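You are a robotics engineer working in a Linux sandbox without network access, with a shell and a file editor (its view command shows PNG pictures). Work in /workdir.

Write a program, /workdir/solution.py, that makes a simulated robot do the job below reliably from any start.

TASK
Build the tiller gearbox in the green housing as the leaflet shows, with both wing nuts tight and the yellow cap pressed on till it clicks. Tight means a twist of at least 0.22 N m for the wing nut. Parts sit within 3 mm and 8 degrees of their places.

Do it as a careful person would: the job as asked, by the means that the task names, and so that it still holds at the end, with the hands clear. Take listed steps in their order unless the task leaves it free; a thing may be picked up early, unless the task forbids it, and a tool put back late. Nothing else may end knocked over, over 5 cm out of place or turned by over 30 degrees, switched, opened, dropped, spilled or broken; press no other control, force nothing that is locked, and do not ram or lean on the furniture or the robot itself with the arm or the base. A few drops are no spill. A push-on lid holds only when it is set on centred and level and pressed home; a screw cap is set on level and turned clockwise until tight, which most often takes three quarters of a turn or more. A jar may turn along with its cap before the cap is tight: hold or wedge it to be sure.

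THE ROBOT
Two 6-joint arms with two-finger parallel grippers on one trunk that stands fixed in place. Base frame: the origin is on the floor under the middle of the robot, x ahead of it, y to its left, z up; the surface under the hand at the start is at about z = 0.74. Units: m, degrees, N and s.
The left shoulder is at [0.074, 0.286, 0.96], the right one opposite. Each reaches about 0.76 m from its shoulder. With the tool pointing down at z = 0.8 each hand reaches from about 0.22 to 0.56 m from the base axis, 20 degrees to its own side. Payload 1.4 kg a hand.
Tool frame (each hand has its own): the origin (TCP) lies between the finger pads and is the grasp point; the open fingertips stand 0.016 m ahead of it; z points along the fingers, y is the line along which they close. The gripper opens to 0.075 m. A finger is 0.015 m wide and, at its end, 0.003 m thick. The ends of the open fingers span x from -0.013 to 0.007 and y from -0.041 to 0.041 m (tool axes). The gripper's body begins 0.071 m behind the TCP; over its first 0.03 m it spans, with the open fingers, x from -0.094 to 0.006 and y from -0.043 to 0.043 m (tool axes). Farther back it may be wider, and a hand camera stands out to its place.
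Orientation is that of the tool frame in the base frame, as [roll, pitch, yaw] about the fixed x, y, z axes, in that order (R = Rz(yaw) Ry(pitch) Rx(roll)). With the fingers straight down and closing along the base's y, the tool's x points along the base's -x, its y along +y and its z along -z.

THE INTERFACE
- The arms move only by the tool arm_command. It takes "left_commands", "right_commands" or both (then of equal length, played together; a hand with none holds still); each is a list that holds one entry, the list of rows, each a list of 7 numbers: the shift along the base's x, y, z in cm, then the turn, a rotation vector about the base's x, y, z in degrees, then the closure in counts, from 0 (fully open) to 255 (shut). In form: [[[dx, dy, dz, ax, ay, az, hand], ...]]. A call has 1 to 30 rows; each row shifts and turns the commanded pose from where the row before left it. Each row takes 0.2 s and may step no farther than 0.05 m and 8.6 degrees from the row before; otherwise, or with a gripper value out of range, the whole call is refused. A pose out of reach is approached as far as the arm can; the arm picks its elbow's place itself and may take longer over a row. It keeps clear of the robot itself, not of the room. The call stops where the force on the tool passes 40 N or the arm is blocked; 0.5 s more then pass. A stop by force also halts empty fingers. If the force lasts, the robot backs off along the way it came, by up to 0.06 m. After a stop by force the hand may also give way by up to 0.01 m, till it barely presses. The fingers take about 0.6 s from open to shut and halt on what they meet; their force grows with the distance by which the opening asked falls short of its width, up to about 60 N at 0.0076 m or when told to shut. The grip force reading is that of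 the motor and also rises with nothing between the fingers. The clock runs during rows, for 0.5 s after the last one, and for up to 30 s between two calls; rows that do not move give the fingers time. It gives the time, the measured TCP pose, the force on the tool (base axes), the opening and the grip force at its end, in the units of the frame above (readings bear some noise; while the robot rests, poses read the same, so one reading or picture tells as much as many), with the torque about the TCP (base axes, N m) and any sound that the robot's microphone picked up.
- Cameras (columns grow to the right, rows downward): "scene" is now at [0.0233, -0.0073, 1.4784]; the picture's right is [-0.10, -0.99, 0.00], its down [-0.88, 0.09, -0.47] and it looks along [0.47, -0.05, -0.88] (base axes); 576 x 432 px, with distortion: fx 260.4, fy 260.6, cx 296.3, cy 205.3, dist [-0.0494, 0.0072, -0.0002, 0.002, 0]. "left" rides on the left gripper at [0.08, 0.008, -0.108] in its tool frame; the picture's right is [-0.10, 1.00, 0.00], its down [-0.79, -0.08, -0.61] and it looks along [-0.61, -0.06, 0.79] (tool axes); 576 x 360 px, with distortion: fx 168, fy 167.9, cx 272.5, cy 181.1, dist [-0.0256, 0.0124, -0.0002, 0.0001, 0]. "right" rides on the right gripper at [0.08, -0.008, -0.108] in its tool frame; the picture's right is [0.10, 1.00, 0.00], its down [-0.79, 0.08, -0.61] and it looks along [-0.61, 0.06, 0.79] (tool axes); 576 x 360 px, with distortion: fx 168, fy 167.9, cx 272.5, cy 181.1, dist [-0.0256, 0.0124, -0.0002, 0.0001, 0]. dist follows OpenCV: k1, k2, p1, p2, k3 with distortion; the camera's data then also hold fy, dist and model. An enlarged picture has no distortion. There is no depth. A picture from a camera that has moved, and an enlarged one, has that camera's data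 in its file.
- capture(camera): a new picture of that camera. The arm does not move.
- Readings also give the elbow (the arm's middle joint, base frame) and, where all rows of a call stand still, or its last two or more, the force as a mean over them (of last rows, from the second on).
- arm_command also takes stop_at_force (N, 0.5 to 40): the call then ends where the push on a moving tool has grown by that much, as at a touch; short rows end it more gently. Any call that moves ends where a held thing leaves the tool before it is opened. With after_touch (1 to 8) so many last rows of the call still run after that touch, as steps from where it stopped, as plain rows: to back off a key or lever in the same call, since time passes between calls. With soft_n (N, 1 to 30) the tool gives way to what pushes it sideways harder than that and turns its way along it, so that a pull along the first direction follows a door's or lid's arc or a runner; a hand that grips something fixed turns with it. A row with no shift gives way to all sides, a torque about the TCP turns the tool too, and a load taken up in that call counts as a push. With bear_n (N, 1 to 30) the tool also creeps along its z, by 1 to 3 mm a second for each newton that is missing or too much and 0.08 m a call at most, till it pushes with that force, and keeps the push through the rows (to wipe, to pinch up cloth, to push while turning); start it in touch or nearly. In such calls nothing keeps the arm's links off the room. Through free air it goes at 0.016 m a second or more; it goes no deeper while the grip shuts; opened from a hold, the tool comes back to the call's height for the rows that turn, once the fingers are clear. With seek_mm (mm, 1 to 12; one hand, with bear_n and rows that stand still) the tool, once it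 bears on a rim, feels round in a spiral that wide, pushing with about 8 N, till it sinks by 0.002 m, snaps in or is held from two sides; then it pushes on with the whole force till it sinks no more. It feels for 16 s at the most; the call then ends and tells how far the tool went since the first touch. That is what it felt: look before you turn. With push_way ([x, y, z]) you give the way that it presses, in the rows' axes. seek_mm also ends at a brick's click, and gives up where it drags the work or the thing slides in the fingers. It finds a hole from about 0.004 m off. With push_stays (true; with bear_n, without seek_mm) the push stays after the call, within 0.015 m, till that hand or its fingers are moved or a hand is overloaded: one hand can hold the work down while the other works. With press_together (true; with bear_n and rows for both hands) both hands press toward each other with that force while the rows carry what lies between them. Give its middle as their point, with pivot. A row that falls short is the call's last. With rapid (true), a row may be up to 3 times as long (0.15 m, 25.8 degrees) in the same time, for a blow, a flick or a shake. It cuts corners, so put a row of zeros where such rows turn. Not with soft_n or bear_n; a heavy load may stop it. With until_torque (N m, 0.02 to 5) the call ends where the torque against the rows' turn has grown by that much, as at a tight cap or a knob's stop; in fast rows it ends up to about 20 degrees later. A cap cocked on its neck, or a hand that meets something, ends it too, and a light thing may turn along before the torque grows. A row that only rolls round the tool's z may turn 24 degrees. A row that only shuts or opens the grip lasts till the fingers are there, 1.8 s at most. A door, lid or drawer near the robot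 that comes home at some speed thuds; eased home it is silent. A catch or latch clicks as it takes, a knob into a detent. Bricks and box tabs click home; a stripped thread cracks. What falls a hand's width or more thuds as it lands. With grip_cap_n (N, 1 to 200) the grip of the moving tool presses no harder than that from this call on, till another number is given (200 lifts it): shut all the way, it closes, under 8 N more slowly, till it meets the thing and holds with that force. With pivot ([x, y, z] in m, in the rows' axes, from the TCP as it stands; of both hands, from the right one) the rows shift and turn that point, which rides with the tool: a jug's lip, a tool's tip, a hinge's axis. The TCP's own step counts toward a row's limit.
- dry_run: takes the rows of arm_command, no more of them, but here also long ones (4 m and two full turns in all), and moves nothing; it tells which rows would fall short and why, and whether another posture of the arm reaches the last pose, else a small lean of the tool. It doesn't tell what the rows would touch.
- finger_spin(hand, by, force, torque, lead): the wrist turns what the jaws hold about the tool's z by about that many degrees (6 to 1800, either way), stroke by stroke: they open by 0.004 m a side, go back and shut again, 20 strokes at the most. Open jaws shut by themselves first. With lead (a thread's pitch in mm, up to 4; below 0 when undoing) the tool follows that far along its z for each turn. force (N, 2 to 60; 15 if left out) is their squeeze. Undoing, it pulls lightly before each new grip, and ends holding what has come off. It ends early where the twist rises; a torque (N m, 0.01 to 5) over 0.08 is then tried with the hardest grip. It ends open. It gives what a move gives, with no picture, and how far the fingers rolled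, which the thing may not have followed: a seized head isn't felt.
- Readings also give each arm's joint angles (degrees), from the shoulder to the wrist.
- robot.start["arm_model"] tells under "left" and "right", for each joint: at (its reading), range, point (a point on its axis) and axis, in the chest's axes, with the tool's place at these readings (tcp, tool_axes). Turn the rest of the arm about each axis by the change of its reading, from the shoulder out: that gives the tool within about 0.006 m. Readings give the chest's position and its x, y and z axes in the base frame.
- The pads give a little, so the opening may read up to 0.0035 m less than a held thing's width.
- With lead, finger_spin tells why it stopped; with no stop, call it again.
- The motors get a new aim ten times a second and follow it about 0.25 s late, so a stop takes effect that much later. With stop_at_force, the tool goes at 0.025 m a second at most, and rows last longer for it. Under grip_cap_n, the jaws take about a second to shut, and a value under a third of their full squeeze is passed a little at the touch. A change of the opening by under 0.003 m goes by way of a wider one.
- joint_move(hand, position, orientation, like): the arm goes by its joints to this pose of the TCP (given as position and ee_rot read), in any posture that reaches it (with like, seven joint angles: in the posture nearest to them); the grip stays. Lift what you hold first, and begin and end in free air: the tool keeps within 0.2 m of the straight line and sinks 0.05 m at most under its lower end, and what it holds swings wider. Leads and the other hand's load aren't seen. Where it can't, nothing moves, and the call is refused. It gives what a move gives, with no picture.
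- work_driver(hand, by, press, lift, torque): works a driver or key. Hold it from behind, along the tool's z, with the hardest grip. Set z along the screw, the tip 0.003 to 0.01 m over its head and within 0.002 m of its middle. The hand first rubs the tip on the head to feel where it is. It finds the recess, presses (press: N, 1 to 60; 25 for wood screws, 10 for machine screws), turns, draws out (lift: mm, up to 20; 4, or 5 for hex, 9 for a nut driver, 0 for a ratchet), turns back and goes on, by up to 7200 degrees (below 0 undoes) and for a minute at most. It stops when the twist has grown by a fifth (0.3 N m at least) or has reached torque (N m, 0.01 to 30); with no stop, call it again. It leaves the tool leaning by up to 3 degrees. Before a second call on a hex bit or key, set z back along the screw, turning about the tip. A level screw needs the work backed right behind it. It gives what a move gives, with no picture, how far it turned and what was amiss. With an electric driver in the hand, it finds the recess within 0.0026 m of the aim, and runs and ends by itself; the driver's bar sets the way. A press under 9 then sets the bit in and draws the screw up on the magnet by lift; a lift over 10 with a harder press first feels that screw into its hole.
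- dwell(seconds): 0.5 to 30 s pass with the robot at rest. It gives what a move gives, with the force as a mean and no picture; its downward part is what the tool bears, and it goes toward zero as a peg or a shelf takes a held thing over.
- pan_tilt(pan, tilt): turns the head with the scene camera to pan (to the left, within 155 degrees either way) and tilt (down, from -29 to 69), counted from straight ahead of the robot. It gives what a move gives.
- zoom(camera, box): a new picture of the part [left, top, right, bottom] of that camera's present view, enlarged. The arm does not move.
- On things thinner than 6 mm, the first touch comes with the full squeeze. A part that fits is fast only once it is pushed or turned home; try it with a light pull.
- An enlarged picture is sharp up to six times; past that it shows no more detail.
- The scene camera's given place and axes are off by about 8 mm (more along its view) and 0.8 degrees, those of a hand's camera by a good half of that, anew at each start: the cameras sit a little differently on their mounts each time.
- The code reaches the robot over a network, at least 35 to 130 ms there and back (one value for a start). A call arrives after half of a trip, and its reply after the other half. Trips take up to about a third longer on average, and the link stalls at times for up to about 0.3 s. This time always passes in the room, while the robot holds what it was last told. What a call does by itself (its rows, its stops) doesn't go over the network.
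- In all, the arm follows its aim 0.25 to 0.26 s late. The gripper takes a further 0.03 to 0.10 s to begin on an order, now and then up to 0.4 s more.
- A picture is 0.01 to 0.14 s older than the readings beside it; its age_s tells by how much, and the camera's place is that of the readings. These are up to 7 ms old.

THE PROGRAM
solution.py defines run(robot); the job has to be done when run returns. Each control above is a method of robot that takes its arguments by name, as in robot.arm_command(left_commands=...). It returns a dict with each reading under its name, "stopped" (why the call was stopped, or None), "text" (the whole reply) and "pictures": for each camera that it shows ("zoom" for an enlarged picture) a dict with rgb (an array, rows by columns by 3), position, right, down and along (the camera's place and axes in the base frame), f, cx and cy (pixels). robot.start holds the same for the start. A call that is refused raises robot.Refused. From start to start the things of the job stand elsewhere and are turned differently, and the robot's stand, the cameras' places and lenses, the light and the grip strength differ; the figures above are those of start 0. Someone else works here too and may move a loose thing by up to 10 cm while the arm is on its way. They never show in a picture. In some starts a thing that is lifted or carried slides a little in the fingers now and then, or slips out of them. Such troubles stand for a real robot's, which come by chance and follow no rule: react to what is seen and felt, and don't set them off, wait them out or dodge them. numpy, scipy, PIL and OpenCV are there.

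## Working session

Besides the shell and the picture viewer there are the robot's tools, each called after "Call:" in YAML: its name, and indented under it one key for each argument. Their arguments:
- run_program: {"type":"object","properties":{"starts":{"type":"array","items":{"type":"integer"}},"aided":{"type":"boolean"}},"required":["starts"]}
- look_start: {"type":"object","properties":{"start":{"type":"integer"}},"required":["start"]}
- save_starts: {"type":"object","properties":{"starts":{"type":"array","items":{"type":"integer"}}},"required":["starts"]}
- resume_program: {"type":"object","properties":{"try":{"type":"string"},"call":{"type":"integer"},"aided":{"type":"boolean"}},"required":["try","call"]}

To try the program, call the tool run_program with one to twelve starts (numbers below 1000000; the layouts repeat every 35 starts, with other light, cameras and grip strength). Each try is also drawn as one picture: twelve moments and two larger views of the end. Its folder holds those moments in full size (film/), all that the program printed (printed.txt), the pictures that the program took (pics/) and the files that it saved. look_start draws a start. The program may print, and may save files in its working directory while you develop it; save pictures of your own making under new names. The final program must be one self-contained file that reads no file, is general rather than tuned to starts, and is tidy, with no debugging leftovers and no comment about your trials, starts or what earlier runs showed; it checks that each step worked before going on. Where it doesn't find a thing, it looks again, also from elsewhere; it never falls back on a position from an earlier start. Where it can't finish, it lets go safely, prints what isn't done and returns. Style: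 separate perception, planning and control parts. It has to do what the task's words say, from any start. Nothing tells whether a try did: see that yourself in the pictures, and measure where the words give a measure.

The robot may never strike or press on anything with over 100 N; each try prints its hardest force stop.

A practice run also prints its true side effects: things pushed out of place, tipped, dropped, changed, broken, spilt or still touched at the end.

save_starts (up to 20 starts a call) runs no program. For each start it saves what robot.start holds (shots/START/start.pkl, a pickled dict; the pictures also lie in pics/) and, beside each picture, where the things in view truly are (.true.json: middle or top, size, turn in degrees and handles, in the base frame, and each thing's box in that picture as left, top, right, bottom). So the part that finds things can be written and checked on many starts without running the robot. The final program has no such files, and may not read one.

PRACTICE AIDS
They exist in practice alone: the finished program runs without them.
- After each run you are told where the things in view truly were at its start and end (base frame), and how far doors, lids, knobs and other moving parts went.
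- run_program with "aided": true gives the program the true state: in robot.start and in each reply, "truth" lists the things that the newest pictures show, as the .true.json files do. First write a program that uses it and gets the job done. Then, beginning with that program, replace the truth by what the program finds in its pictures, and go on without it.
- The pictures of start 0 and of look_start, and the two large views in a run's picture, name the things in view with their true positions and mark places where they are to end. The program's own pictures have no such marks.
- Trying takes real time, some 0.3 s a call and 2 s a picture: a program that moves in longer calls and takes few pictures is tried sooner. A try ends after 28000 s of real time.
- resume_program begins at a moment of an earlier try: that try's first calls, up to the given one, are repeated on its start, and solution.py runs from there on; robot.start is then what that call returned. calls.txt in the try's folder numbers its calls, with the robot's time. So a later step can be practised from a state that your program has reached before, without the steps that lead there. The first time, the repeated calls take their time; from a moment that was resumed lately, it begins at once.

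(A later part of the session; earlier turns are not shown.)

```bash
cd /workdir; cat src/h_arm.py src/c_seats.py
```

```text
# ======================================================================================
# Control: cameras and arms
# ======================================================================================

class Camera:
    """Takes enlarged pictures of places in the room."""

    def __init__(self, robot, name, picture):
        self.robot, self.name = robot, name
        self.f, self.centre = picture["f"], np.array([picture["cx"], picture["cy"]])
        self.size, self.wood = np.array(picture["rgb"].shape[1::-1], float), wood_tint(picture)

    def zoom(self, camera_pose, point, half_width):
        """A picture round a point, at least half_width wide to each side of it."""
        p = apply(inv(camera_pose), point)
        half = np.clip(self.f * half_width / max(p[2], 0.03), self.size[0] / 13, self.size[0] / 3) * self.size / self.size[0]
        slope = p[:2] / max(p[2], 0.03)
        middle = np.clip(slope * (1 - 0.03 * min(slope @ slope, 2)) * self.f + self.centre, half, self.size - half)
        box = np.r_[middle - half, middle + half].tolist()
        return dict(self.robot.zoom(camera=self.name, box=box)["pictures"]["zoom"], wood=self.wood)


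class Head:
    """The scene camera, held in one direction."""

    def __init__(self, robot):
        robot.pan_tilt(pan=0, tilt=62)
        picture = robot.capture(camera="scene")["pictures"]["scene"]
        self.camera, self.pose = Camera(robot, "scene", picture), stated_pose(picture)

    def look(self, point, half_width):
        return View(self.camera.zoom(self.pose, point, half_width), self.pose)

    def level(self, T):
        """Correct the camera's pose so that a thing seen at T stands level on the table; returns its pose then."""
        seen = inv(self.pose) @ T
        self.pose = turned_about(self.pose, self.pose[:3, 3], swing(T[:3, 2], UP))
        along = self.pose[:3, 2]
        self.pose = shifted(self.pose, along * (TABLE_Z - (self.pose @ seen)[2, 3]) / along[2])
        return self.pose @ seen


class Arm:
    """One arm. Poses given to it are true ones: it learns from pictures how far its joints are from their readings."""

    ROW_SHIFT, ROW_TURN = 0.04, 8.0
    # How large its errors may be: lasting offsets of the joints, the base frame's place, and the joints' play.
    DOUBT = np.r_[np.radians([1, 1, 1.5, 2, 2, 2]), freedom((9, 9, 3), (0.25, 0.25, 0.8)),
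                  np.radians([0.15, 0.15, 0.2, 0.35, 0.35, 0.5])]
    STICKING, FADING = np.radians([0.3, 0.6, -1.1, 0.5, 0.4, 0.4]), (1.4, -1.25, 1.1, -0.9, 0.6, -0.3, 0)

    def __init__(self, robot, side):
        start = robot.start
        self.robot, self.side = robot, side
        self.kinematics = Kinematics(start["arm_model"][side], start["chest position"])
        self.camera = Camera(robot, side, start["pictures"][side])
        self.errors, self.doubt = np.zeros(18), np.diag(self.DOUBT ** 2)
        self.closure, self.sag, self.heard = 0, np.zeros(6), ""
        self.note(start)
        self.aim, self.last_seen = self.read, self.joints
        self.stated_mount = inv(self.read) @ stated_pose(start["pictures"][side])
        self.mount = self.stated_mount
        outward = np.sign(self.kinematics.base[1])
        self.home = pose((0.218, outward * 0.423, 1.03), tool_rotation(outward * 38, 15))

    def note(self, reply):
        rotation = Rotation.from_euler("xyz", reply[self.side + "_ee_rot"], degrees=True).as_matrix()
        self.read = pose(reply[self.side + "_position"], rotation)
        self.joints = np.radians(reply[self.side + "_joint angles"])[Kinematics.JOINTS]
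        self.opening = reply[self.side + "_gripper_width"]
        self.force = np.array(reply[self.side + "_ft_force"])
        self.torque = np.array(reply[self.side + "_ft_torque"])
        self.heard += str(reply.get("heard") or "")
        if reply.get("heard") or reply.get("stopped"): LOG("HEARD", reply.get("heard"), str(reply.get("stopped"))[:90])

    @property
    def offsets(self):
        return self.errors[:6] + self.errors[12:]

    @property
    def frame(self):
        """Where the robot's base frame lies in the frame of the survey."""
        return stepped(np.eye(4), self.errors[6:12])

    def true_pose(self, q):
        return self.frame @ self.kinematics.forward(q + self.offsets)

    @property
    def T(self):
        """Where the tool truly is."""
        return self.true_pose(self.joints) @ inv(self.kinematics.forward(self.joints)) @ self.read

    def solve(self, T):
        """The joint readings at which the tool truly has each pose."""
        return self.kinematics.inverse(inv(self.frame) @ T) - self.offsets

    def aim_for(self, T, shake=0.0):
        """The commanded pose that brings the tool to a true pose; shake adds a share of the joints' sticking."""
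        q = self.solve(T) + self.sag + shake * self.STICKING
        if np.isnan(q).any():
            raise Trouble("a pose is out of reach")
        return self.kinematics.forward(q)

    def miss(self, T, point):
        """How far a point of the tool is from where the pose T puts it."""
        return apply(T, point) - apply(self.T, point)

    # ---------------------------------------------------------------- pictures

    def look(self, point, half_width):
        picture = self.camera.zoom(self.T @ self.mount, point, half_width)
        self.read = stated_pose(picture) @ inv(self.stated_mount)
        view = View(picture, self.T @ self.mount)
        view.blockers = [(Gripper(self.opening), self.T)]
        return view

    def calibrate(self):
        """Find how the camera sits on the hand, from the open fingers."""
        self.note(self.robot.dwell(seconds=0.5))
        picture = self.camera.zoom(self.mount, np.zeros(3), 0.07)
        self.mount = self.stated_mount = inv(self.read) @ stated_pose(picture)
        view, fingers = View(picture, self.mount), Gripper(self.opening)
        fit = locate(view, fingers, [shifted(np.eye(4), self.mount[:3, 2] * d * MM) for d in (-6, 0, 6)], 0.012,
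                     freedom(5, 0.4), keep=4)
        if fit.score > 0.45:
            self.mount = inv(fit.T) @ self.stated_mount
        return fit.score > 0.45

    def reconcile(self, expected, seen, middle, doubt):
        """Share the gap between a thing's expected pose and the one that the arm makes it out to have.

        `doubt` is the gap's covariance, about the thing's middle, for a faultless arm. Returns the motion
        that corrects all that was just seen.
        """
        moved = np.degrees(np.abs(self.joints - self.last_seen).max())
        if moved > 0.05:
            kept = np.r_[np.ones(12), np.full(6, 0.7 * np.exp(-moved / 25))]
            self.errors, self.last_seen = self.errors * kept, self.joints
            self.doubt = self.doubt * np.outer(kept, kept) + np.diag((1.001 - kept ** 2) * self.DOUBT ** 2)
        before, point = self.T, apply(seen, middle)
        by_joints = self.kinematics.jacobian(self.joints + self.offsets, apply(inv(self.frame), point))
        by_frame = np.eye(6)
        by_frame[:3, 3:] = np.cross(np.eye(3), point).T
        J = np.c_[by_joints, by_frame, by_joints]
        gain = self.doubt @ J.T @ np.linalg.inv(J @ self.doubt @ J.T + doubt)
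        self.errors = self.errors + gain @ difference(expected @ pose(middle), seen @ pose(middle))
        self.doubt = self.doubt - gain @ J @ self.doubt
        return self.T @ inv(before)

    # ---------------------------------------------------------------- motion

    def rows_to(self, target, last, pace):
        """Commanded poses, a row apart, on a straight line."""
        shift, angle = gap(target, last)
        n = max(1, int(np.ceil(max(shift / self.ROW_SHIFT, angle / self.ROW_TURN) / pace)))
        return [blend(last, target, (k + 1) / n) for k in range(n)]

    def send(self, steps, **options):
        """Play rows through commanded poses; a number among them is a row that sets the fingers to that opening."""
        rows, last = [], self.aim
        for step in steps:
            if np.ndim(step) == 0:
                self.closure, step = closure_for(step), last
            for aim in self.rows_to(step, last, 3 if options.get("rapid") else 1.05):
                change, last = difference(aim, last), aim
                rows.append((aim, [*np.r_[change[:3] * 100, np.degrees(change[3:])].round(5).tolist(), self.closure]))
        for first in range(0, len(rows), 30):
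            aims, batch = zip(*rows[first:first + 30])
            try:
                reply = self.robot.arm_command(**{self.side + "_commands": [list(batch)]}, **options)
            except self.robot.Refused as refusal:
                raise Trouble(f"a move was refused: {refusal}")
            self.note(reply)
            short = "out of reach" in reply["text"]
            self.aim = self.read if reply["stopped"] or short else aims[-1]
            if short:
                raise Trouble("the arm fell short of a pose")
            if reply["stopped"]:
                break
        return reply

    def rows_through(self, path, pace=1.0, start=None):
        """Commanded poses, a row apart, on straight lines through true poses."""
        aims = [self.aim if start is None else start]
        for target in path:
            aims += self.rows_to(self.aim_for(target), aims[-1], pace)
        return aims[1:]

    def follow(self, steps, **options):
        """Play rows that nothing should stop."""
        reply = self.send(steps, **options)
        if reply["stopped"]:
            raise Trouble("the arm was stopped: " + str(reply["stopped"]))

    def move(self, path, pace=1.0):
        """Go through true poses in free air."""
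        self.follow(self.rows_through(path, pace))

    def swing_home(self):
        """Go from the pose at the start, high over the table, to where the arm hides nothing."""
        ends = self.joints, self.solve(self.home)
        self.move(self.true_pose(np.linspace(*ends, 2 + int(np.degrees(np.abs(ends[1] - ends[0])).max() / 6))[1:]))

    def learn(self, T, share):
        """Take a share of what is missing to the pose T for the joints' sag."""
        self.sag += share * np.nan_to_num(self.solve(T) - self.solve(self.T)).clip(-0.04, 0.04)

    def place(self, path, pace=0.25):
        """Move, and end with a fading shake that frees the joints from their friction."""
        self.follow(self.rows_through(path, pace) + [self.aim_for(path[-1], shake) for shake in self.FADING])

    def settle(self, path, points, within):
        """Move in free air, and correct the aim until some points of the tool are in place."""
        for share in (0.7, 0.5, 0.35, 0.3):
            self.place(path)
            path = path[-1:]
            self.learn(path[0], share)
            LOG("settle", (self.miss(path[0], points) / MM).round(1).ravel())
            if np.linalg.norm(self.miss(path[0], points) * [1, 1, 0.4], axis=-1).max() < within:
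                break

    def lower(self, T, point, until=0.0, most_lag=4 * MM):
        """Go straight down to `until` above the pose T, or till something bears the tool; returns the height left."""
        left = level = -self.miss(T, point)[2]
        while left - level < most_lag and left > until:
            self.follow([self.aim_for(raised(T, level - 7 * MM * min(k / 4, 1)), shake)
                         for k, shake in enumerate((1.0, -1.0, 1.0, -0.8, 0.4, 0), 1)])
            level, left = level - 7 * MM, -self.miss(T, point)[2]
            LOG("lower", "left %.1f level %.1f" % (left / MM, level / MM), (self.miss(T, point)[:2] / MM).round(1), self.force)
        return left


def closure_for(opening):
    return int(np.clip(round(255 * (1 - opening / (FULL_OPENING * MM))), 0, 255))


class Hold:
    """A place where the fingers can take a part, in mm. They close square to the z of `axes` in the part's frame.

    at: the point between the pads. span: how far the touched line runs from there along that z, to both sides.
    pad: how far toward the camera, and how far behind the fingertips, that point lies.
    spins: the headings that the hand may have about that z; any, if empty. spare: the least gap to each open finger.
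    """

    def __init__(self, at, width, span, pad, spins=(), cost=0.0, pitches=(-180, 180), axes=np.eye(3), spare=3.5):
        self.at, self.width, self.spins, self.cost = np.array(at) * MM, width * MM, tuple(spins), cost
        self.opening = (width + 2 * spare) * MM
        self.pad, self.pitches, self.axes = np.array([pad[0], 0, TIP_Z - pad[1]]) * MM, pitches, axes
        self.line = self.at + np.outer(np.linspace(-span, span, 7) * MM, axes[:, 2])

    def grips(self, spins, pitches):
        """The tool's pose in the part's frame for each spin and pitch."""
        about = np.array([pose(self.at, self.axes @ turn(UP, spin)) for spin in spins])
        return about[:, None] @ np.array([pose(rotation=tool_rotation(0, pitch)) for pitch in pitches]) @ pose(-self.pad)


def tip_holds(z, width, span, cost=0.0, **limits):
    """Holds near the ends of the fingers: in the middle, deeper, and toward either corner for a pitched hand."""
    pads = (((0, 3.5), 0), ((-1, 6), 0.2), ((3, 3.5), 0.3), ((-3, 3.5), 0.3), ((-3.5, 2.5), 0.4), ((-3, 8), 0.4))
    return [Hold((0, 0, z), width, span, pad, cost=cost + extra, **limits) for pad, extra in pads]


ALONG_WINGS = np.array([0, 180, 15, 195, -15, 165])
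ASKEW_TO_WINGS = np.array([30, 210, -30, 150, 48, 228, -48, 132])
HOLDS = {
    BUSH: tip_holds(18, 25.6, 3) + tip_holds(6, 17.7, 4.5, 1.0),
    PINION: [Hold((0, 0, 66), 11.9, 11, (-3, 10))],
    DOUBLE: [Hold((0, 0, 55), 11.9, 6.5, (-2, 7))] + tip_holds(55, 11.9, 6.5, 0.6)[2:4],
    OUTPUT: [Hold((0, 0, 73), 11.9, 11, (-3, 10))],
    DOWEL: tip_holds(18, 10, 4) + tip_holds(12, 23.8, 2.5, 1.0, spins=(0, 180), axes=turn([1, 0, 0], 90))[:1],
    GASKET: [Hold((x, y, 0.7), 8.9, 0.7, (-0.5, 3.5), (0, 180)) for x in (-28, -21, 21, 28) for y in (44.45, -44.45)],
    COVER: [Hold((SHAFT_X[1], 0, 35), 27.6, 7, (-2, 7))],
    NUT: [*tip_holds(6.5, 16, 4, spins=ALONG_WINGS)[:4],
          *(Hold((0, 0, 12.7), 37.2, 1, pad, ALONG_WINGS + 90, 1.5, (-25, 50)) for pad in ((-2.5, 8), (0, 5.5))),
          *tip_holds(6.5, 16, 4, 4.0, spins=ASKEW_TO_WINGS, spare=8.5)[:4]],
    CAP: tip_holds(6.5, 34, 4),
}


class Seat:
    """Where a part belongs, in the housing's frame in mm.

    entry: the height of the part's origin at which it first meets the gearbox. drop: how far above its seat it
    may be let go. spins: the turns about its axis that it may have there; any, if None.
    """

    def __init__(self, name, kind, at, entry, drop, spins=None):
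        self.name, self.kind, self.spins = name, kind, spins
        self.T, self.travel, self.drop = pose(np.array(at) * MM), (entry - at[2]) * MM, drop * MM


# For a gear: the gear that drives it, and the teeth of the two wheels that meet.
MESHES = {DOUBLE: (PINION, 12, 30), OUTPUT: (DOUBLE, 14, 32)}
COVER_Z = RIM_Z + GASKET_THICKNESS - 0.3
SEATS = [Seat(name + " bush", BUSH, (x, 0, 15.3), 28.5, 4) for name, x in zip(("input", "middle", "output"), SHAFT_X)]
SEATS += [Seat(kind.name, kind, (x, 0, 17.3), 37, 2.5) for kind, x in zip((PINION, DOUBLE, OUTPUT), SHAFT_X)]
SEATS += [Seat(name + " dowel", DOWEL, (0, y, 34.5), RIM_Z, 3.5) for name, y in (("far", DOWEL_Y), ("near", -DOWEL_Y))]
SEATS += [Seat("gasket", GASKET, (0, 0, RIM_Z), STUD_Z, 6, (0, 180)), Seat("cover", COVER, (0, 0, COVER_Z), 88, 2.5, (0,))]
SEATS += [Seat(name + " wing nut", NUT, (x, 0, COVER_Z + 23), STUD_Z, 0) for name, x in (("left", -STUD_X), ("right", STUD_X))]
SEATS += [Seat("cap", CAP, (SHAFT_X[1], 0, COVER_Z + 34), COVER_Z + 43, 4.5)]
```

```bash
cd /workdir; cat src/d_vision.py src/c_parts.py
```

```text
# ======================================================================================
# Perception: fitting shapes to pictures
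# ======================================================================================

class View:
    """An undistorted picture, the pose of its camera and its edges.

    mask: where edges count. wood: the table's tint in this camera; if it is given, fits also go by colour.
    """

    BINS = 8

    def __init__(self, picture, camera_pose=None, mask=None, wood=None):
        self.picture, self.rgb = picture, np.ascontiguousarray(picture["rgb"], np.uint8)
        self.f, self.centre = picture["f"], np.array([picture["cx"], picture["cy"]])
        self.size = np.array(self.rgb.shape[1::-1])
        self.pose = stated_pose(picture) if camera_pose is None else camera_pose
        self.mask, self.wood = np.ones(self.rgb.shape[:2], np.float32) if mask is None else mask, wood
        self.smooth = cv2.GaussianBlur(self.rgb.astype(np.float32), (0, 0), 0.9)
        tone = np.sqrt(self.smooth * (110 / max(np.median(self.smooth), 50)) + 12) * 22
        self.gx = cv2.Sobel(tone, cv2.CV_32F, 1, 0, scale=1 / 8) * self.mask[..., None]
        self.gy = cv2.Sobel(tone, cv2.CV_32F, 0, 1, scale=1 / 8) * self.mask[..., None]
        self.blockers = []
        self._maps = {}

    def reduced(self, factor):
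        """The same view with fewer pixels."""
        if factor < 1.3:
            return self
        if ("reduced", factor) not in self._maps:
            rgb, mask = (cv2.resize(a, None, fx=1 / factor, fy=1 / factor, interpolation=cv2.INTER_AREA) for a in (self.rgb, self.mask))
            cx, cy = (self.centre + 0.5) / factor - 0.5
            self._maps["reduced", factor] = View(dict(rgb=rgb, f=self.f / factor, cx=cx, cy=cy), self.pose, mask ** 2, self.wood)
        small = self._maps["reduced", factor]
        small.pose, small.blockers = self.pose, self.blockers
        return small

    def for_parts(self, things=()):
        """The same view for a search by edges and colour, without the edges of some known things."""
        mask = np.ones(self.rgb.shape[:2], np.uint8)
        for thing in things:
            _, pixels, normals = self.edges_of(thing.shape, thing.T, thing.T)
            along = normals[:, ::-1] * [1, -1] * 0.6 * thing.shape.step * self.scale_at(thing.middle)
            cv2.polylines(mask, np.round(np.stack([pixels - along, pixels + along], 1)).astype(np.int32), False, 0, 4)
        view = View(self.picture, self.pose, cv2.GaussianBlur(mask.astype(np.float32), (0, 0), 1), self.picture["wood"])
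        view.blockers = self.blockers
        return view

    @property
    def eye(self):
        return self.pose[:3, 3]

    def project(self, points):
        p = apply(inv(self.pose), points)
        return p[..., :2] / np.maximum(p[..., 2:], 1e-3) * self.f + self.centre

    def rays(self, pixels):
        d = (np.asarray(pixels, float) - self.centre) / self.f
        return np.concatenate([d, np.ones(d.shape[:-1] + (1,))], -1) @ self.pose[:3, :3].T

    def on_level(self, pixels, z):
        rays = self.rays(pixels)
        return self.eye + rays * ((z - self.eye[2]) / rays[..., 2:])

    def inside(self, pixels, margin=3):
        return np.all((pixels > margin) & (pixels < self.size - 1 - margin), axis=-1)

    def scale_at(self, point):
        """Pixels per metre."""
        return self.f / max(apply(inv(self.pose), point)[2], 0.02)

    def sees(self, points, but=None):
        """Which points lie in the picture and behind none of the known things."""
        seen = self.inside(self.project(points)) & (apply(inv(self.pose), points)[:, 2] > 0.02)
        if not seen.any():
            return seen
        middle = points.mean(0)
        spread, sight = np.linalg.norm(points - middle, axis=1).max(), self.eye - middle
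        for shape, T in self.blockers:
            offset = apply(T, shape.middle) - middle
            aside = np.linalg.norm(offset - sight * np.clip(offset @ sight / (sight @ sight), 0, 1))
            if T is not but and aside < spread + shape.reach and seen.any():
                back = inv(T)
                seen[seen] = ~shape.hides(apply(back, points[seen]), apply(back, self.eye))
        return seen

    def edges_of(self, shape, T, but=None, hidden=True):
        """Edge points of a posed shape, their pixels and normals; with hidden, less those behind other things."""
        points, tangents = shape.edges(apply(inv(T), self.eye))
        points, tangents = apply(T, points), tangents @ T[:3, :3].T
        seen = self.sees(points, but) if hidden else np.ones(len(points), bool)
        points, tangents = points[seen], tangents[seen]
        pixels = self.project(points)
        along = self.project(points + tangents * 0.1 * MM) - pixels
        along /= np.maximum(np.linalg.norm(along, axis=1, keepdims=True), 1e-9)
        return points, pixels, np.c_[-along[:, 1], along[:, 0]]

    def paint(self, yellow):
        """How clearly each pixel has the colour of brass and the cap, or else that of steel, from 0 to 1."""
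        if ("paint", yellow) not in self._maps:
            red, green = np.moveaxis(tint(self.smooth) - self.wood, -1, 0)
            share = (green - 0.07) / 0.1 if yellow else np.minimum((-red - 0.08) / 0.12, (0.42 + red - green) / 0.08)
            self._maps["paint", yellow] = share.clip(0, 1).astype(np.float32)
        return self._maps["paint", yellow]

    def painted(self, shape, T):
        """A factor for a fit's score that is less than 1 where the colours are not those of the shape."""
        points = [] if self.wood is None else shape.patches(T, self.eye)
        pixels = self.project(points[self.sees(points)]).astype(np.float32) if len(points) else []
        if len(pixels) < 3:
            return 1.0
        return min(1.0, 0.55 + 0.75 * cv2.remap(self.paint(shape.yellow), pixels[:, None], None, cv2.INTER_LINEAR).mean())

    def edge_candidates(self, pixels, normals, span, keep=4):
        """Offsets along each normal at which an edge runs the right way, and how clear each one is."""
        offsets = np.arange(-span - 1, span + 2)
        tangents = np.c_[normals[:, 1], -normals[:, 0]]
        line = pixels[:, None] + offsets[None, :, None] * normals[:, None]
        gx = gy = 0
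        for side in (-1.5, 0, 1.5):
            where = (line + side * tangents[:, None]).astype(np.float32)
            gx = gx + cv2.remap(self.gx, where, None, cv2.INTER_LINEAR) / 3
            gy = gy + cv2.remap(self.gy, where, None, cv2.INTER_LINEAR) / 3
        nx, ny = normals[:, 0, None, None], normals[:, 1, None, None]
        across = np.linalg.norm(gx * nx + gy * ny, axis=2)
        along = np.linalg.norm(gx * ny - gy * nx, axis=2)
        before, here, after = across[:, :-2], across[:, 1:-1], across[:, 2:]
        peak = (here >= before) & (here > after)
        strength = np.where(peak, np.maximum(here - 1.5 * along[:, 1:-1], 0), 0)
        place = offsets[1:-1] + np.clip(0.5 * (after - before) / np.maximum(2 * here - before - after, 1e-6), -1, 1)
        best = np.argsort(-strength, axis=1)[:, :keep]
        return np.take_along_axis(place, best, 1), clearness(np.take_along_axis(strength, best, 1))

    def edge_map(self):
        """How clear an edge is at each pixel, and the direction across it."""
        if "edges" not in self._maps:
            xx, xy, yy = (self.gx ** 2).sum(2), (self.gx * self.gy).sum(2), (self.gy ** 2).sum(2)
            strength = np.sqrt(np.hypot(xx - yy, 2 * xy))
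            ridge = np.maximum(strength - 0.75 * cv2.GaussianBlur(strength, (0, 0), 2.5), 0)
            self._maps["edges"] = clearness(2.5 * ridge), 0.5 * np.arctan2(2 * xy, xx - yy)
        return self._maps["edges"]

    def direction_maps(self, shrink):
        """For each edge direction, how clearly such an edge passes near each pixel of the shrunk picture."""
        if shrink not in self._maps:
            clear, direction = self.edge_map()
            maps = []
            for k in range(self.BINS):
                agree = np.clip(2 * np.cos(2 * (direction - k * np.pi / self.BINS)) - 0.85, 0, 1)
                spread = cv2.dilate((clear * agree).astype(np.float32), np.ones((2 * (shrink // 2) + 1,) * 2))
                maps.append(cv2.GaussianBlur(spread, (0, 0), 0.55 * shrink)[::shrink, ::shrink])
            maps = np.array(maps)
            self._maps[shrink] = maps - np.array([cv2.blur(m, (11, 11)) for m in maps]) * 0.7
        return self._maps[shrink]

    def shift_scores(self, shape, T, pixels, normals, span, shrink):
        """How well a shape's edge points and colour match at each shift of up to span pixels, in steps of shrink."""
        maps, n = self.direction_maps(shrink), int(np.ceil(span / shrink))
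        bins = np.round(np.arctan2(normals[:, 1], normals[:, 0]) / np.pi * self.BINS).astype(int) % self.BINS
        scores = mean_round(maps, pixels / shrink, bins, n)
        if self.wood is not None:
            patches = self.project(shape.patches(T, self.eye))
            patches = patches[::1 + len(patches) // 80]
            scores += 0.25 * mean_round(self.paint(shape.yellow)[None, ::shrink, ::shrink], patches / shrink, np.zeros(len(patches), int), n)
        return scores


def mean_round(maps, pixels, layers, n):
    """The mean of the squares that reach n pixels round each pixel, taken from its layer of the maps."""
    height, width = maps.shape[1:]
    total = np.zeros((2 * n + 1, 2 * n + 1), np.float32)
    for (u, v), k in zip(np.round(pixels).astype(int).tolist(), layers.tolist()):
        u0, u1, v0, v1 = max(u - n, 0), min(u + n + 1, width), max(v - n, 0), min(v + n + 1, height)
        if u0 < u1 and v0 < v1:
            total[v0 - v + n:v1 - v + n, u0 - u + n:u1 - u + n] += maps[k, v0:v1, u0:u1]
    return total / max(len(pixels), 8)


def tint(rgb):
    """The logarithms of red and of green over blue."""
    return np.log((rgb[..., :2] + 4.0) / (rgb[..., 2:] + 4.0))


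def wood_tint(picture):
    """The tint of the table in a wide picture that shows it."""
    view = View(picture)
    pixels = view.project([(x, y, TABLE_Z) for x in np.arange(0.2, 0.66, 0.01) for y in np.arange(-0.55, 0.5, 0.01)])
    u, v = pixels[view.inside(pixels)].astype(int).T
    tints = tint(view.smooth[v, u])
    return np.median(tints[tints[:, 0] > np.percentile(tints[:, 0], 85) - 0.15], axis=0)


def stated_pose(picture):
    u, _, vt = np.linalg.svd(np.c_[picture["right"], picture["down"], picture["along"]])
    return pose(picture["position"], u @ vt)


def clearness(strength):
    """Edge strength squashed to 0..1, with grain and wood pattern near 0."""
    excess = np.maximum(strength - 1.2, 0)
    return excess / (excess + 2.5)


def uncrowded(pixels):
    """A weight for each pixel, such that those that fall together count as one."""
    _, cell, count = np.unique(np.round(pixels / 2) @ [1, 4096], return_inverse=True, return_counts=True)
    return 1 / count[cell]


class Fit:
    """A pose found in pictures, the share of the expected edges that were there, and its covariance."""

    def __init__(self, T, score=0.0, count=0, doubt=np.eye(6)):
        self.T, self.score, self.count, self.doubt = T, score, count, doubt


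def freedom(shift_mm, turn_degrees):
    """Expected error of a guessed pose: three shifts and three turns about the frame's axes."""
    return np.r_[np.broadcast_to(shift_mm, 3) * MM, np.radians(np.broadcast_to(turn_degrees, 3))]


def refine(views, shape, T, sigma, spans=(6, 3, 2), guess=None, but=None):
    """Move a posed shape until its edges lie on edges of the pictures; sigma ties it to the guess."""
    guess = T if guess is None else guess
    tie = np.diag(1 / sigma ** 2)
    score, count, information = 0.0, 0, tie
    for span in spans:
        middle = apply(T, shape.middle)
        rows, places, clears, shares = [], [], [], []
        for view in views:
            points, pixels, normals = view.edges_of(shape, T, but)
            if len(points):
                place, clear = view.edge_candidates(pixels, normals, span)
                p = apply(inv(view.pose), points)
                slope = np.c_[normals, -(normals * p[:, :2]).sum(1) / p[:, 2]] * view.f / p[:, 2:]
                slope = slope @ view.pose[:3, :3].T
                rows.append(np.c_[slope, np.cross(points - middle, slope)])
                places.append(place)
                clears.append(clear)
                shares.append(uncrowded(pixels))
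        if sum(map(len, rows)) < 10:
            return Fit(T)
        J, place, clear = np.vstack(rows), np.vstack(places), np.vstack(clears)
        off = np.r_[middle - apply(guess, shape.middle), rotvec(T[:3, :3] @ guess[:3, :3].T)]
        step, index = np.zeros(6), np.arange(len(J))
        for width in np.geomspace(span * 0.7, max(span * 0.3, 0.8), 6):
            miss = place - (J @ step)[:, None]
            weights = clear / (1 + (miss / width) ** 2) ** 2
            best = weights.argmax(1)
            weight = weights[index, best] * 0.5 / width ** 2
            information = J.T @ (J * weight[:, None]) + tie
            step = np.linalg.solve(information, J.T @ (weight * place[index, best]) - tie @ off)
        miss = place - (J @ step)[:, None]
        score, count = float(np.average(np.max(clear * np.exp(-(miss / 1.3) ** 2), axis=1), weights=np.concatenate(shares))), len(J)
        T = shifted(turned_about(T, middle, rot(step[3:])), step[:3])
    return Fit(T, score * views[0].painted(shape, T), count, 16 * np.linalg.inv(information))


def shift_guesses(view, shape, T, within, keep=3, normal=None, most=250):
    """The best placements of a shape shifted by up to `within` in a plane, square to the view if none is given."""
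    points, pixels, normals = view.edges_of(shape, T, hidden=False)
    if len(points) < 10:
        return []
    middle = points.mean(0)
    scale = view.scale_at(middle)
    shrink = int(np.clip(round(scale * 0.7 * MM), 1, 4))
    thin = max(1, len(points) // most)
    scores = view.shift_scores(shape, T, pixels[::thin], normals[::thin], within * scale, shrink)
    peaks = np.argwhere(scores == ndimage.maximum_filter(scores, 5))
    peaks = peaks[np.argsort(-scores[tuple(peaks.T)])[:keep]]
    normal = unit(middle - view.eye) if normal is None else normal
    guesses = []
    for v, u in peaks:
        ray = view.rays(view.project(middle) + (np.array([u, v]) - len(scores) // 2) * shrink)
        target = view.eye + ray * ((middle - view.eye) @ normal) / (ray @ normal)
        guesses.append((float(scores[v, u]), shifted(T, target - middle)))
    return guesses


def locate(view, shape, guesses, within, sigma, keep=3, normal=None, but=None):
    """Search a picture for a shape round some guessed poses and return the best fit."""
    found = [g for T in guesses for g in shift_guesses(view, shape, T, within, keep, normal)]
    fits = [refine([view], shape, T, sigma, but=but) for _, T in sorted(found, key=lambda g: -g[0])[:keep]]
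    return max(fits, key=lambda fit: fit.score * min(fit.count, 40), default=Fit(guesses[0]))


# The housing's frame lies on the table under its middle, with x from the input shaft to the output shaft.
PLATE_Z, BOSS_Z, RIM_Z, STUD_Z = 7.9, 27.9, 44.2, 77.9
SHAFT_X = (-50.05, -8.05, 37.95)
STUD_X, DOWEL_Y = 96.0, 55.0
RIM_HALF, RIM_R, RIM_BORE = (47.8, 9.8), 39.1, 30.2
GASKET_THICKNESS = 1.5
BOARD_Z = 9.0


def lugs(z0, z1, stud_bore, dowel_bore, edges):
    solids = []
    for s in (1, -1):
        solids += [Solid(9.8, z0, z1, (s * STUD_X, 0), bore=stud_bore, edges=edges),
                   Solid(9.8, z0, z1, (0, s * DOWEL_Y), bore=dowel_bore, edges=edges),
                   Solid(0.2, z0, z1, (s * 88, 0), (3, 9.6), edges=""),
                   Solid(0.2, z0, z1, (0, s * 47.5), (9.6, 1.8), edges="")]
    return solids


def housing_shape():
    solids = [Solid(RIM_R, 34.4, RIM_Z, half=RIM_HALF, bore=RIM_BORE, edges="tbij"),
              Solid(RIM_R - 3, PLATE_Z, 34.4, half=RIM_HALF, bore=RIM_BORE, edges=""),
              Solid(0.5, 0, PLATE_Z, half=(121.2, 69.0), edges="t")]
    solids += [Solid(13.45, 13, BOSS_Z, (x, 0), bore=9.45, edges="ti") for x in SHAFT_X]
    for s in (1, -1):
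        solids += [Solid(3.95, RIM_Z, STUD_Z - 1.5, (s * STUD_X, 0), edges="s"),
                   Solid(2.9, RIM_Z, STUD_Z, (s * STUD_X, 0), edges="t"),
                   Solid(8.9, PLATE_Z, 34.4, (s * STUD_X, 0), edges=""),
                   Solid(8.9, PLATE_Z, 34.4, (0, s * DOWEL_Y), edges="")]
        solids += [Solid(5.4, PLATE_Z, 12, (s * 111, y), edges="t") for y in (59, -59)]
    return Shape(solids + lugs(34.4, RIM_Z, 0, 5.25, "tbi"), 2.5)


def gasket_shape():
    band = Solid(RIM_R, 0, GASKET_THICKNESS, half=RIM_HALF, bore=RIM_BORE, edges="ti")
    return Shape([band] + lugs(0, GASKET_THICKNESS, 4.5, 5.4, "ti"), 2.0)


def cover_shape():
    solids = [Solid(RIM_R, 0, 5.4, half=RIM_HALF, edges="tb"),
              Solid(34.4, 5.4, 23.1, half=(47.4, 9.35), edges="t"),
              Solid(13.8, 23.1, 43, (SHAFT_X[1], 0), bore=6.55)]
    solids += [Solid(11.4, 23.1, 28.2, (x, 0), bore=6.45, edges="tbi") for x in SHAFT_X[::2]]
    for s in (1, -1):
        solids += [Solid(9.35, 0, 23.2, (s * STUD_X, 0), bore=4.5),
                   Solid(9.8, 0, 5.4, (0, s * DOWEL_Y), bore=5.4, edges="tbi")]
    return Shape(solids, 2.0)


def teeth(count, z0, z1):
    """The edges of a gear's teeth; the first tooth points along x."""
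    root, tip = count - 2.8, count + 1.6
    outline = [(turn(UP, 360 * k / count) @ [x, y, 0])[:2] for k in range(count)
               for x, y in ((root, -1.8), (tip, -0.45), (tip, 0.45), (root, 1.8))]
    return plate_edges(outline + outline[:1], pose((0, 0, z0)), z1 - z0, range(1, 4 * count, 4))


def gear_shape(height, wheels, hub=(), toothed=0):
    """A shaft with wheels given as teeth, bottom and top. The teeth of one wheel are drawn, or all wheels plain."""
    solids = [Solid(5.95, 3.5, height - 3.5, edges="sT"), Solid(3.9, 0, height, edges="tb"),
              Solid(5.95, wheels[-1][2], wheels[-1][2] + 1, edges="b")]
    solids += [Solid(count + 0.6, z0, z1, edges="tbs" if toothed is None else "") for count, z0, z1 in wheels]
    return Shape(solids + list(hub), 1.5, () if toothed is None else teeth(*wheels[toothed]))


def nut_shape():
    wing = [(8, 3.2), (12.1, 4.3), (18.6, 12.7), (17.5, 19), (12, 19), (6.8, 10.9)]
    lines = []
    for angle in (0, 180):
        lines += plate_edges(wing, pose(rotation=turn(UP, angle)) @ pose((0, 1.75, 0), turn([1, 0, 0], 90)), 3.5, (3, 4))
    wings = [Solid(0.1, z0, z1, (s * x, 0), (half, 1.6), edges="") for s in (1, -1)
             for x, half, z0, z1 in ((10, 2.5, 5, 13), (14.8, 2.6, 11.5, 18.9))]
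    return Shape([Solid(8, 0, 10.9, bore=4.3)] + wings, 0.8, lines)


def screwed_plate(x, y):
    screws = [Solid(3.7, BOARD_Z, BOARD_Z + 1, (a * (x - 7), b * (y - 7)), edges="t") for a in (1, -1) for b in (1, -1)]
    return [Solid(0.5, 0, BOARD_Z, half=(x - 0.5, y - 0.5), edges="t")] + screws


def board_shape():
    sleeves = [Solid(13, BOARD_Z, 29, (x, 90.5), bore=6.7) for x in (-95, -15, 85)]
    sleeves += [Solid(12, BOARD_Z, 17, (x, -4.8), bore=5.7) for x in (10, 70)]
    return Shape(screwed_plate(124.7, 134.8) + sleeves, 2.5)


def rack_shape():
    rails = [Solid(0.2, BOARD_Z, 17, (x, 0), (4.3, 59.5), edges="t") for x in (-45, 45)]
    return Shape(screwed_plate(75, 64.8) + rails, 2.5)


HOUSING, BOARD, RACK = housing_shape(), board_shape(), rack_shape()
LEAFLET = Shape([Solid(0.5, -4, 0, half=(209.5, 148), edges="t")], 5)
ROBOT = Shape([Solid(1, 105, 130, half=(155, 445))] + [Solid(60, 130, 270, (60, y)) for y in (300, -300)], 50)
# The room that the arms leave between a gripper and the robot's plate; the walls and the stock along them.
ROBOT_MARGIN = Shape([Solid(17, 89, 146, half=(155, 445))], 50)
SIDE_WALL, BACK_WALL, STOCK = (Shape([Solid(1, 0, height, half=half)], 200)
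                               for height, half in ((900, (100, 600)), (900, (700, 100)), (130, (700, 100))))


class Kind:
    """A kind of part. Its frame has z along its axis and its origin at the end that is down in the gearbox.

    period: the turn about the axis after which it looks the same, 0 if it is round. tilts: how its axis
    can lean when it rests other than upright. plain: a shape without teeth, to search coarse pictures with.
    sure: the score from which a find is taken for real.
    """

    def __init__(self, name, count, shape, period=0, tilts=(), plain=None, sure=0.6, yellow=False):
        self.name, self.count, self.shape, shape.yellow = name, count, shape, yellow
        self.period, self.tilts, self.plain, self.sure = period, tilts, plain or shape, sure
        self.skin = shape.skin(3 * MM)

    def alike(self, T, reference):
        """Of all poses in which the part looks as it does at T, the one nearest to a reference."""
        spin = spin_between(T, reference)
        return T @ spun(round(spin / self.period) * self.period if self.period else spin)


def gear_kind(name, tilts, *measures):
    return Kind(name, 1, gear_shape(*measures), 360 / measures[1][0][0], tilts, gear_shape(*measures, toothed=None), 0.5)


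DOUBLE_WHEELS = [(30, 20, 30), (14, 30, 44)]
BUSH = Kind("bush", 3, Shape([Solid(12.48, 21, 21.5, bore=7.5, edges="ti"), Solid(12.9, 20.3, 21, bore=7, edges="t"),
                              Solid(12.88, 13.9, 20.3, bore=6.32, edges="bis"), Solid(8.9, 1.2, 13.9, bore=6.32, edges="bs"),
                              Solid(8.0, 0.1, 1.2, bore=6.4, edges="j")], 1.0), tilts=(180, 76, 25), yellow=True)
PINION = gear_kind("input pinion", (66, 99, 80), 81, [(12, 20, 30.2)])
DOUBLE = gear_kind("double gear", (53, 36, 127, 20, 70), 65, DOUBLE_WHEELS)
OUTPUT = gear_kind("output gear", (60, 45, 122, 25, 75), 89, [(32, 34, 44)], [Solid(10, 20, 34, edges="bs")])
DOUBLE_TOP = gear_shape(65, DOUBLE_WHEELS, toothed=1)
DOWEL = Kind("dowel", 2, Shape([Solid(4.97, 2, 22, edges="sTB"), Solid(3.58, 0.1, 23.9, edges="tb")], 0.7), tilts=(90, 60), sure=0.53)
GASKET = Kind("gasket", 1, gasket_shape(), 180)
COVER = Kind("cover", 1, cover_shape(), 360)
NUT = Kind("wing nut", 2, nut_shape(), 180, tilts=(180, 110, 30), sure=0.48)
CAP = Kind("cap", 1, Shape([Solid(16.9, 0.3, 10.5, edges="tbs"), Solid(16.2, 10.5, 11.2, edges="t")], 1.0), tilts=(22, 180), yellow=True)
SMALL_KINDS = (CAP, BUSH, OUTPUT, DOUBLE, PINION, NUT, DOWEL)
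```

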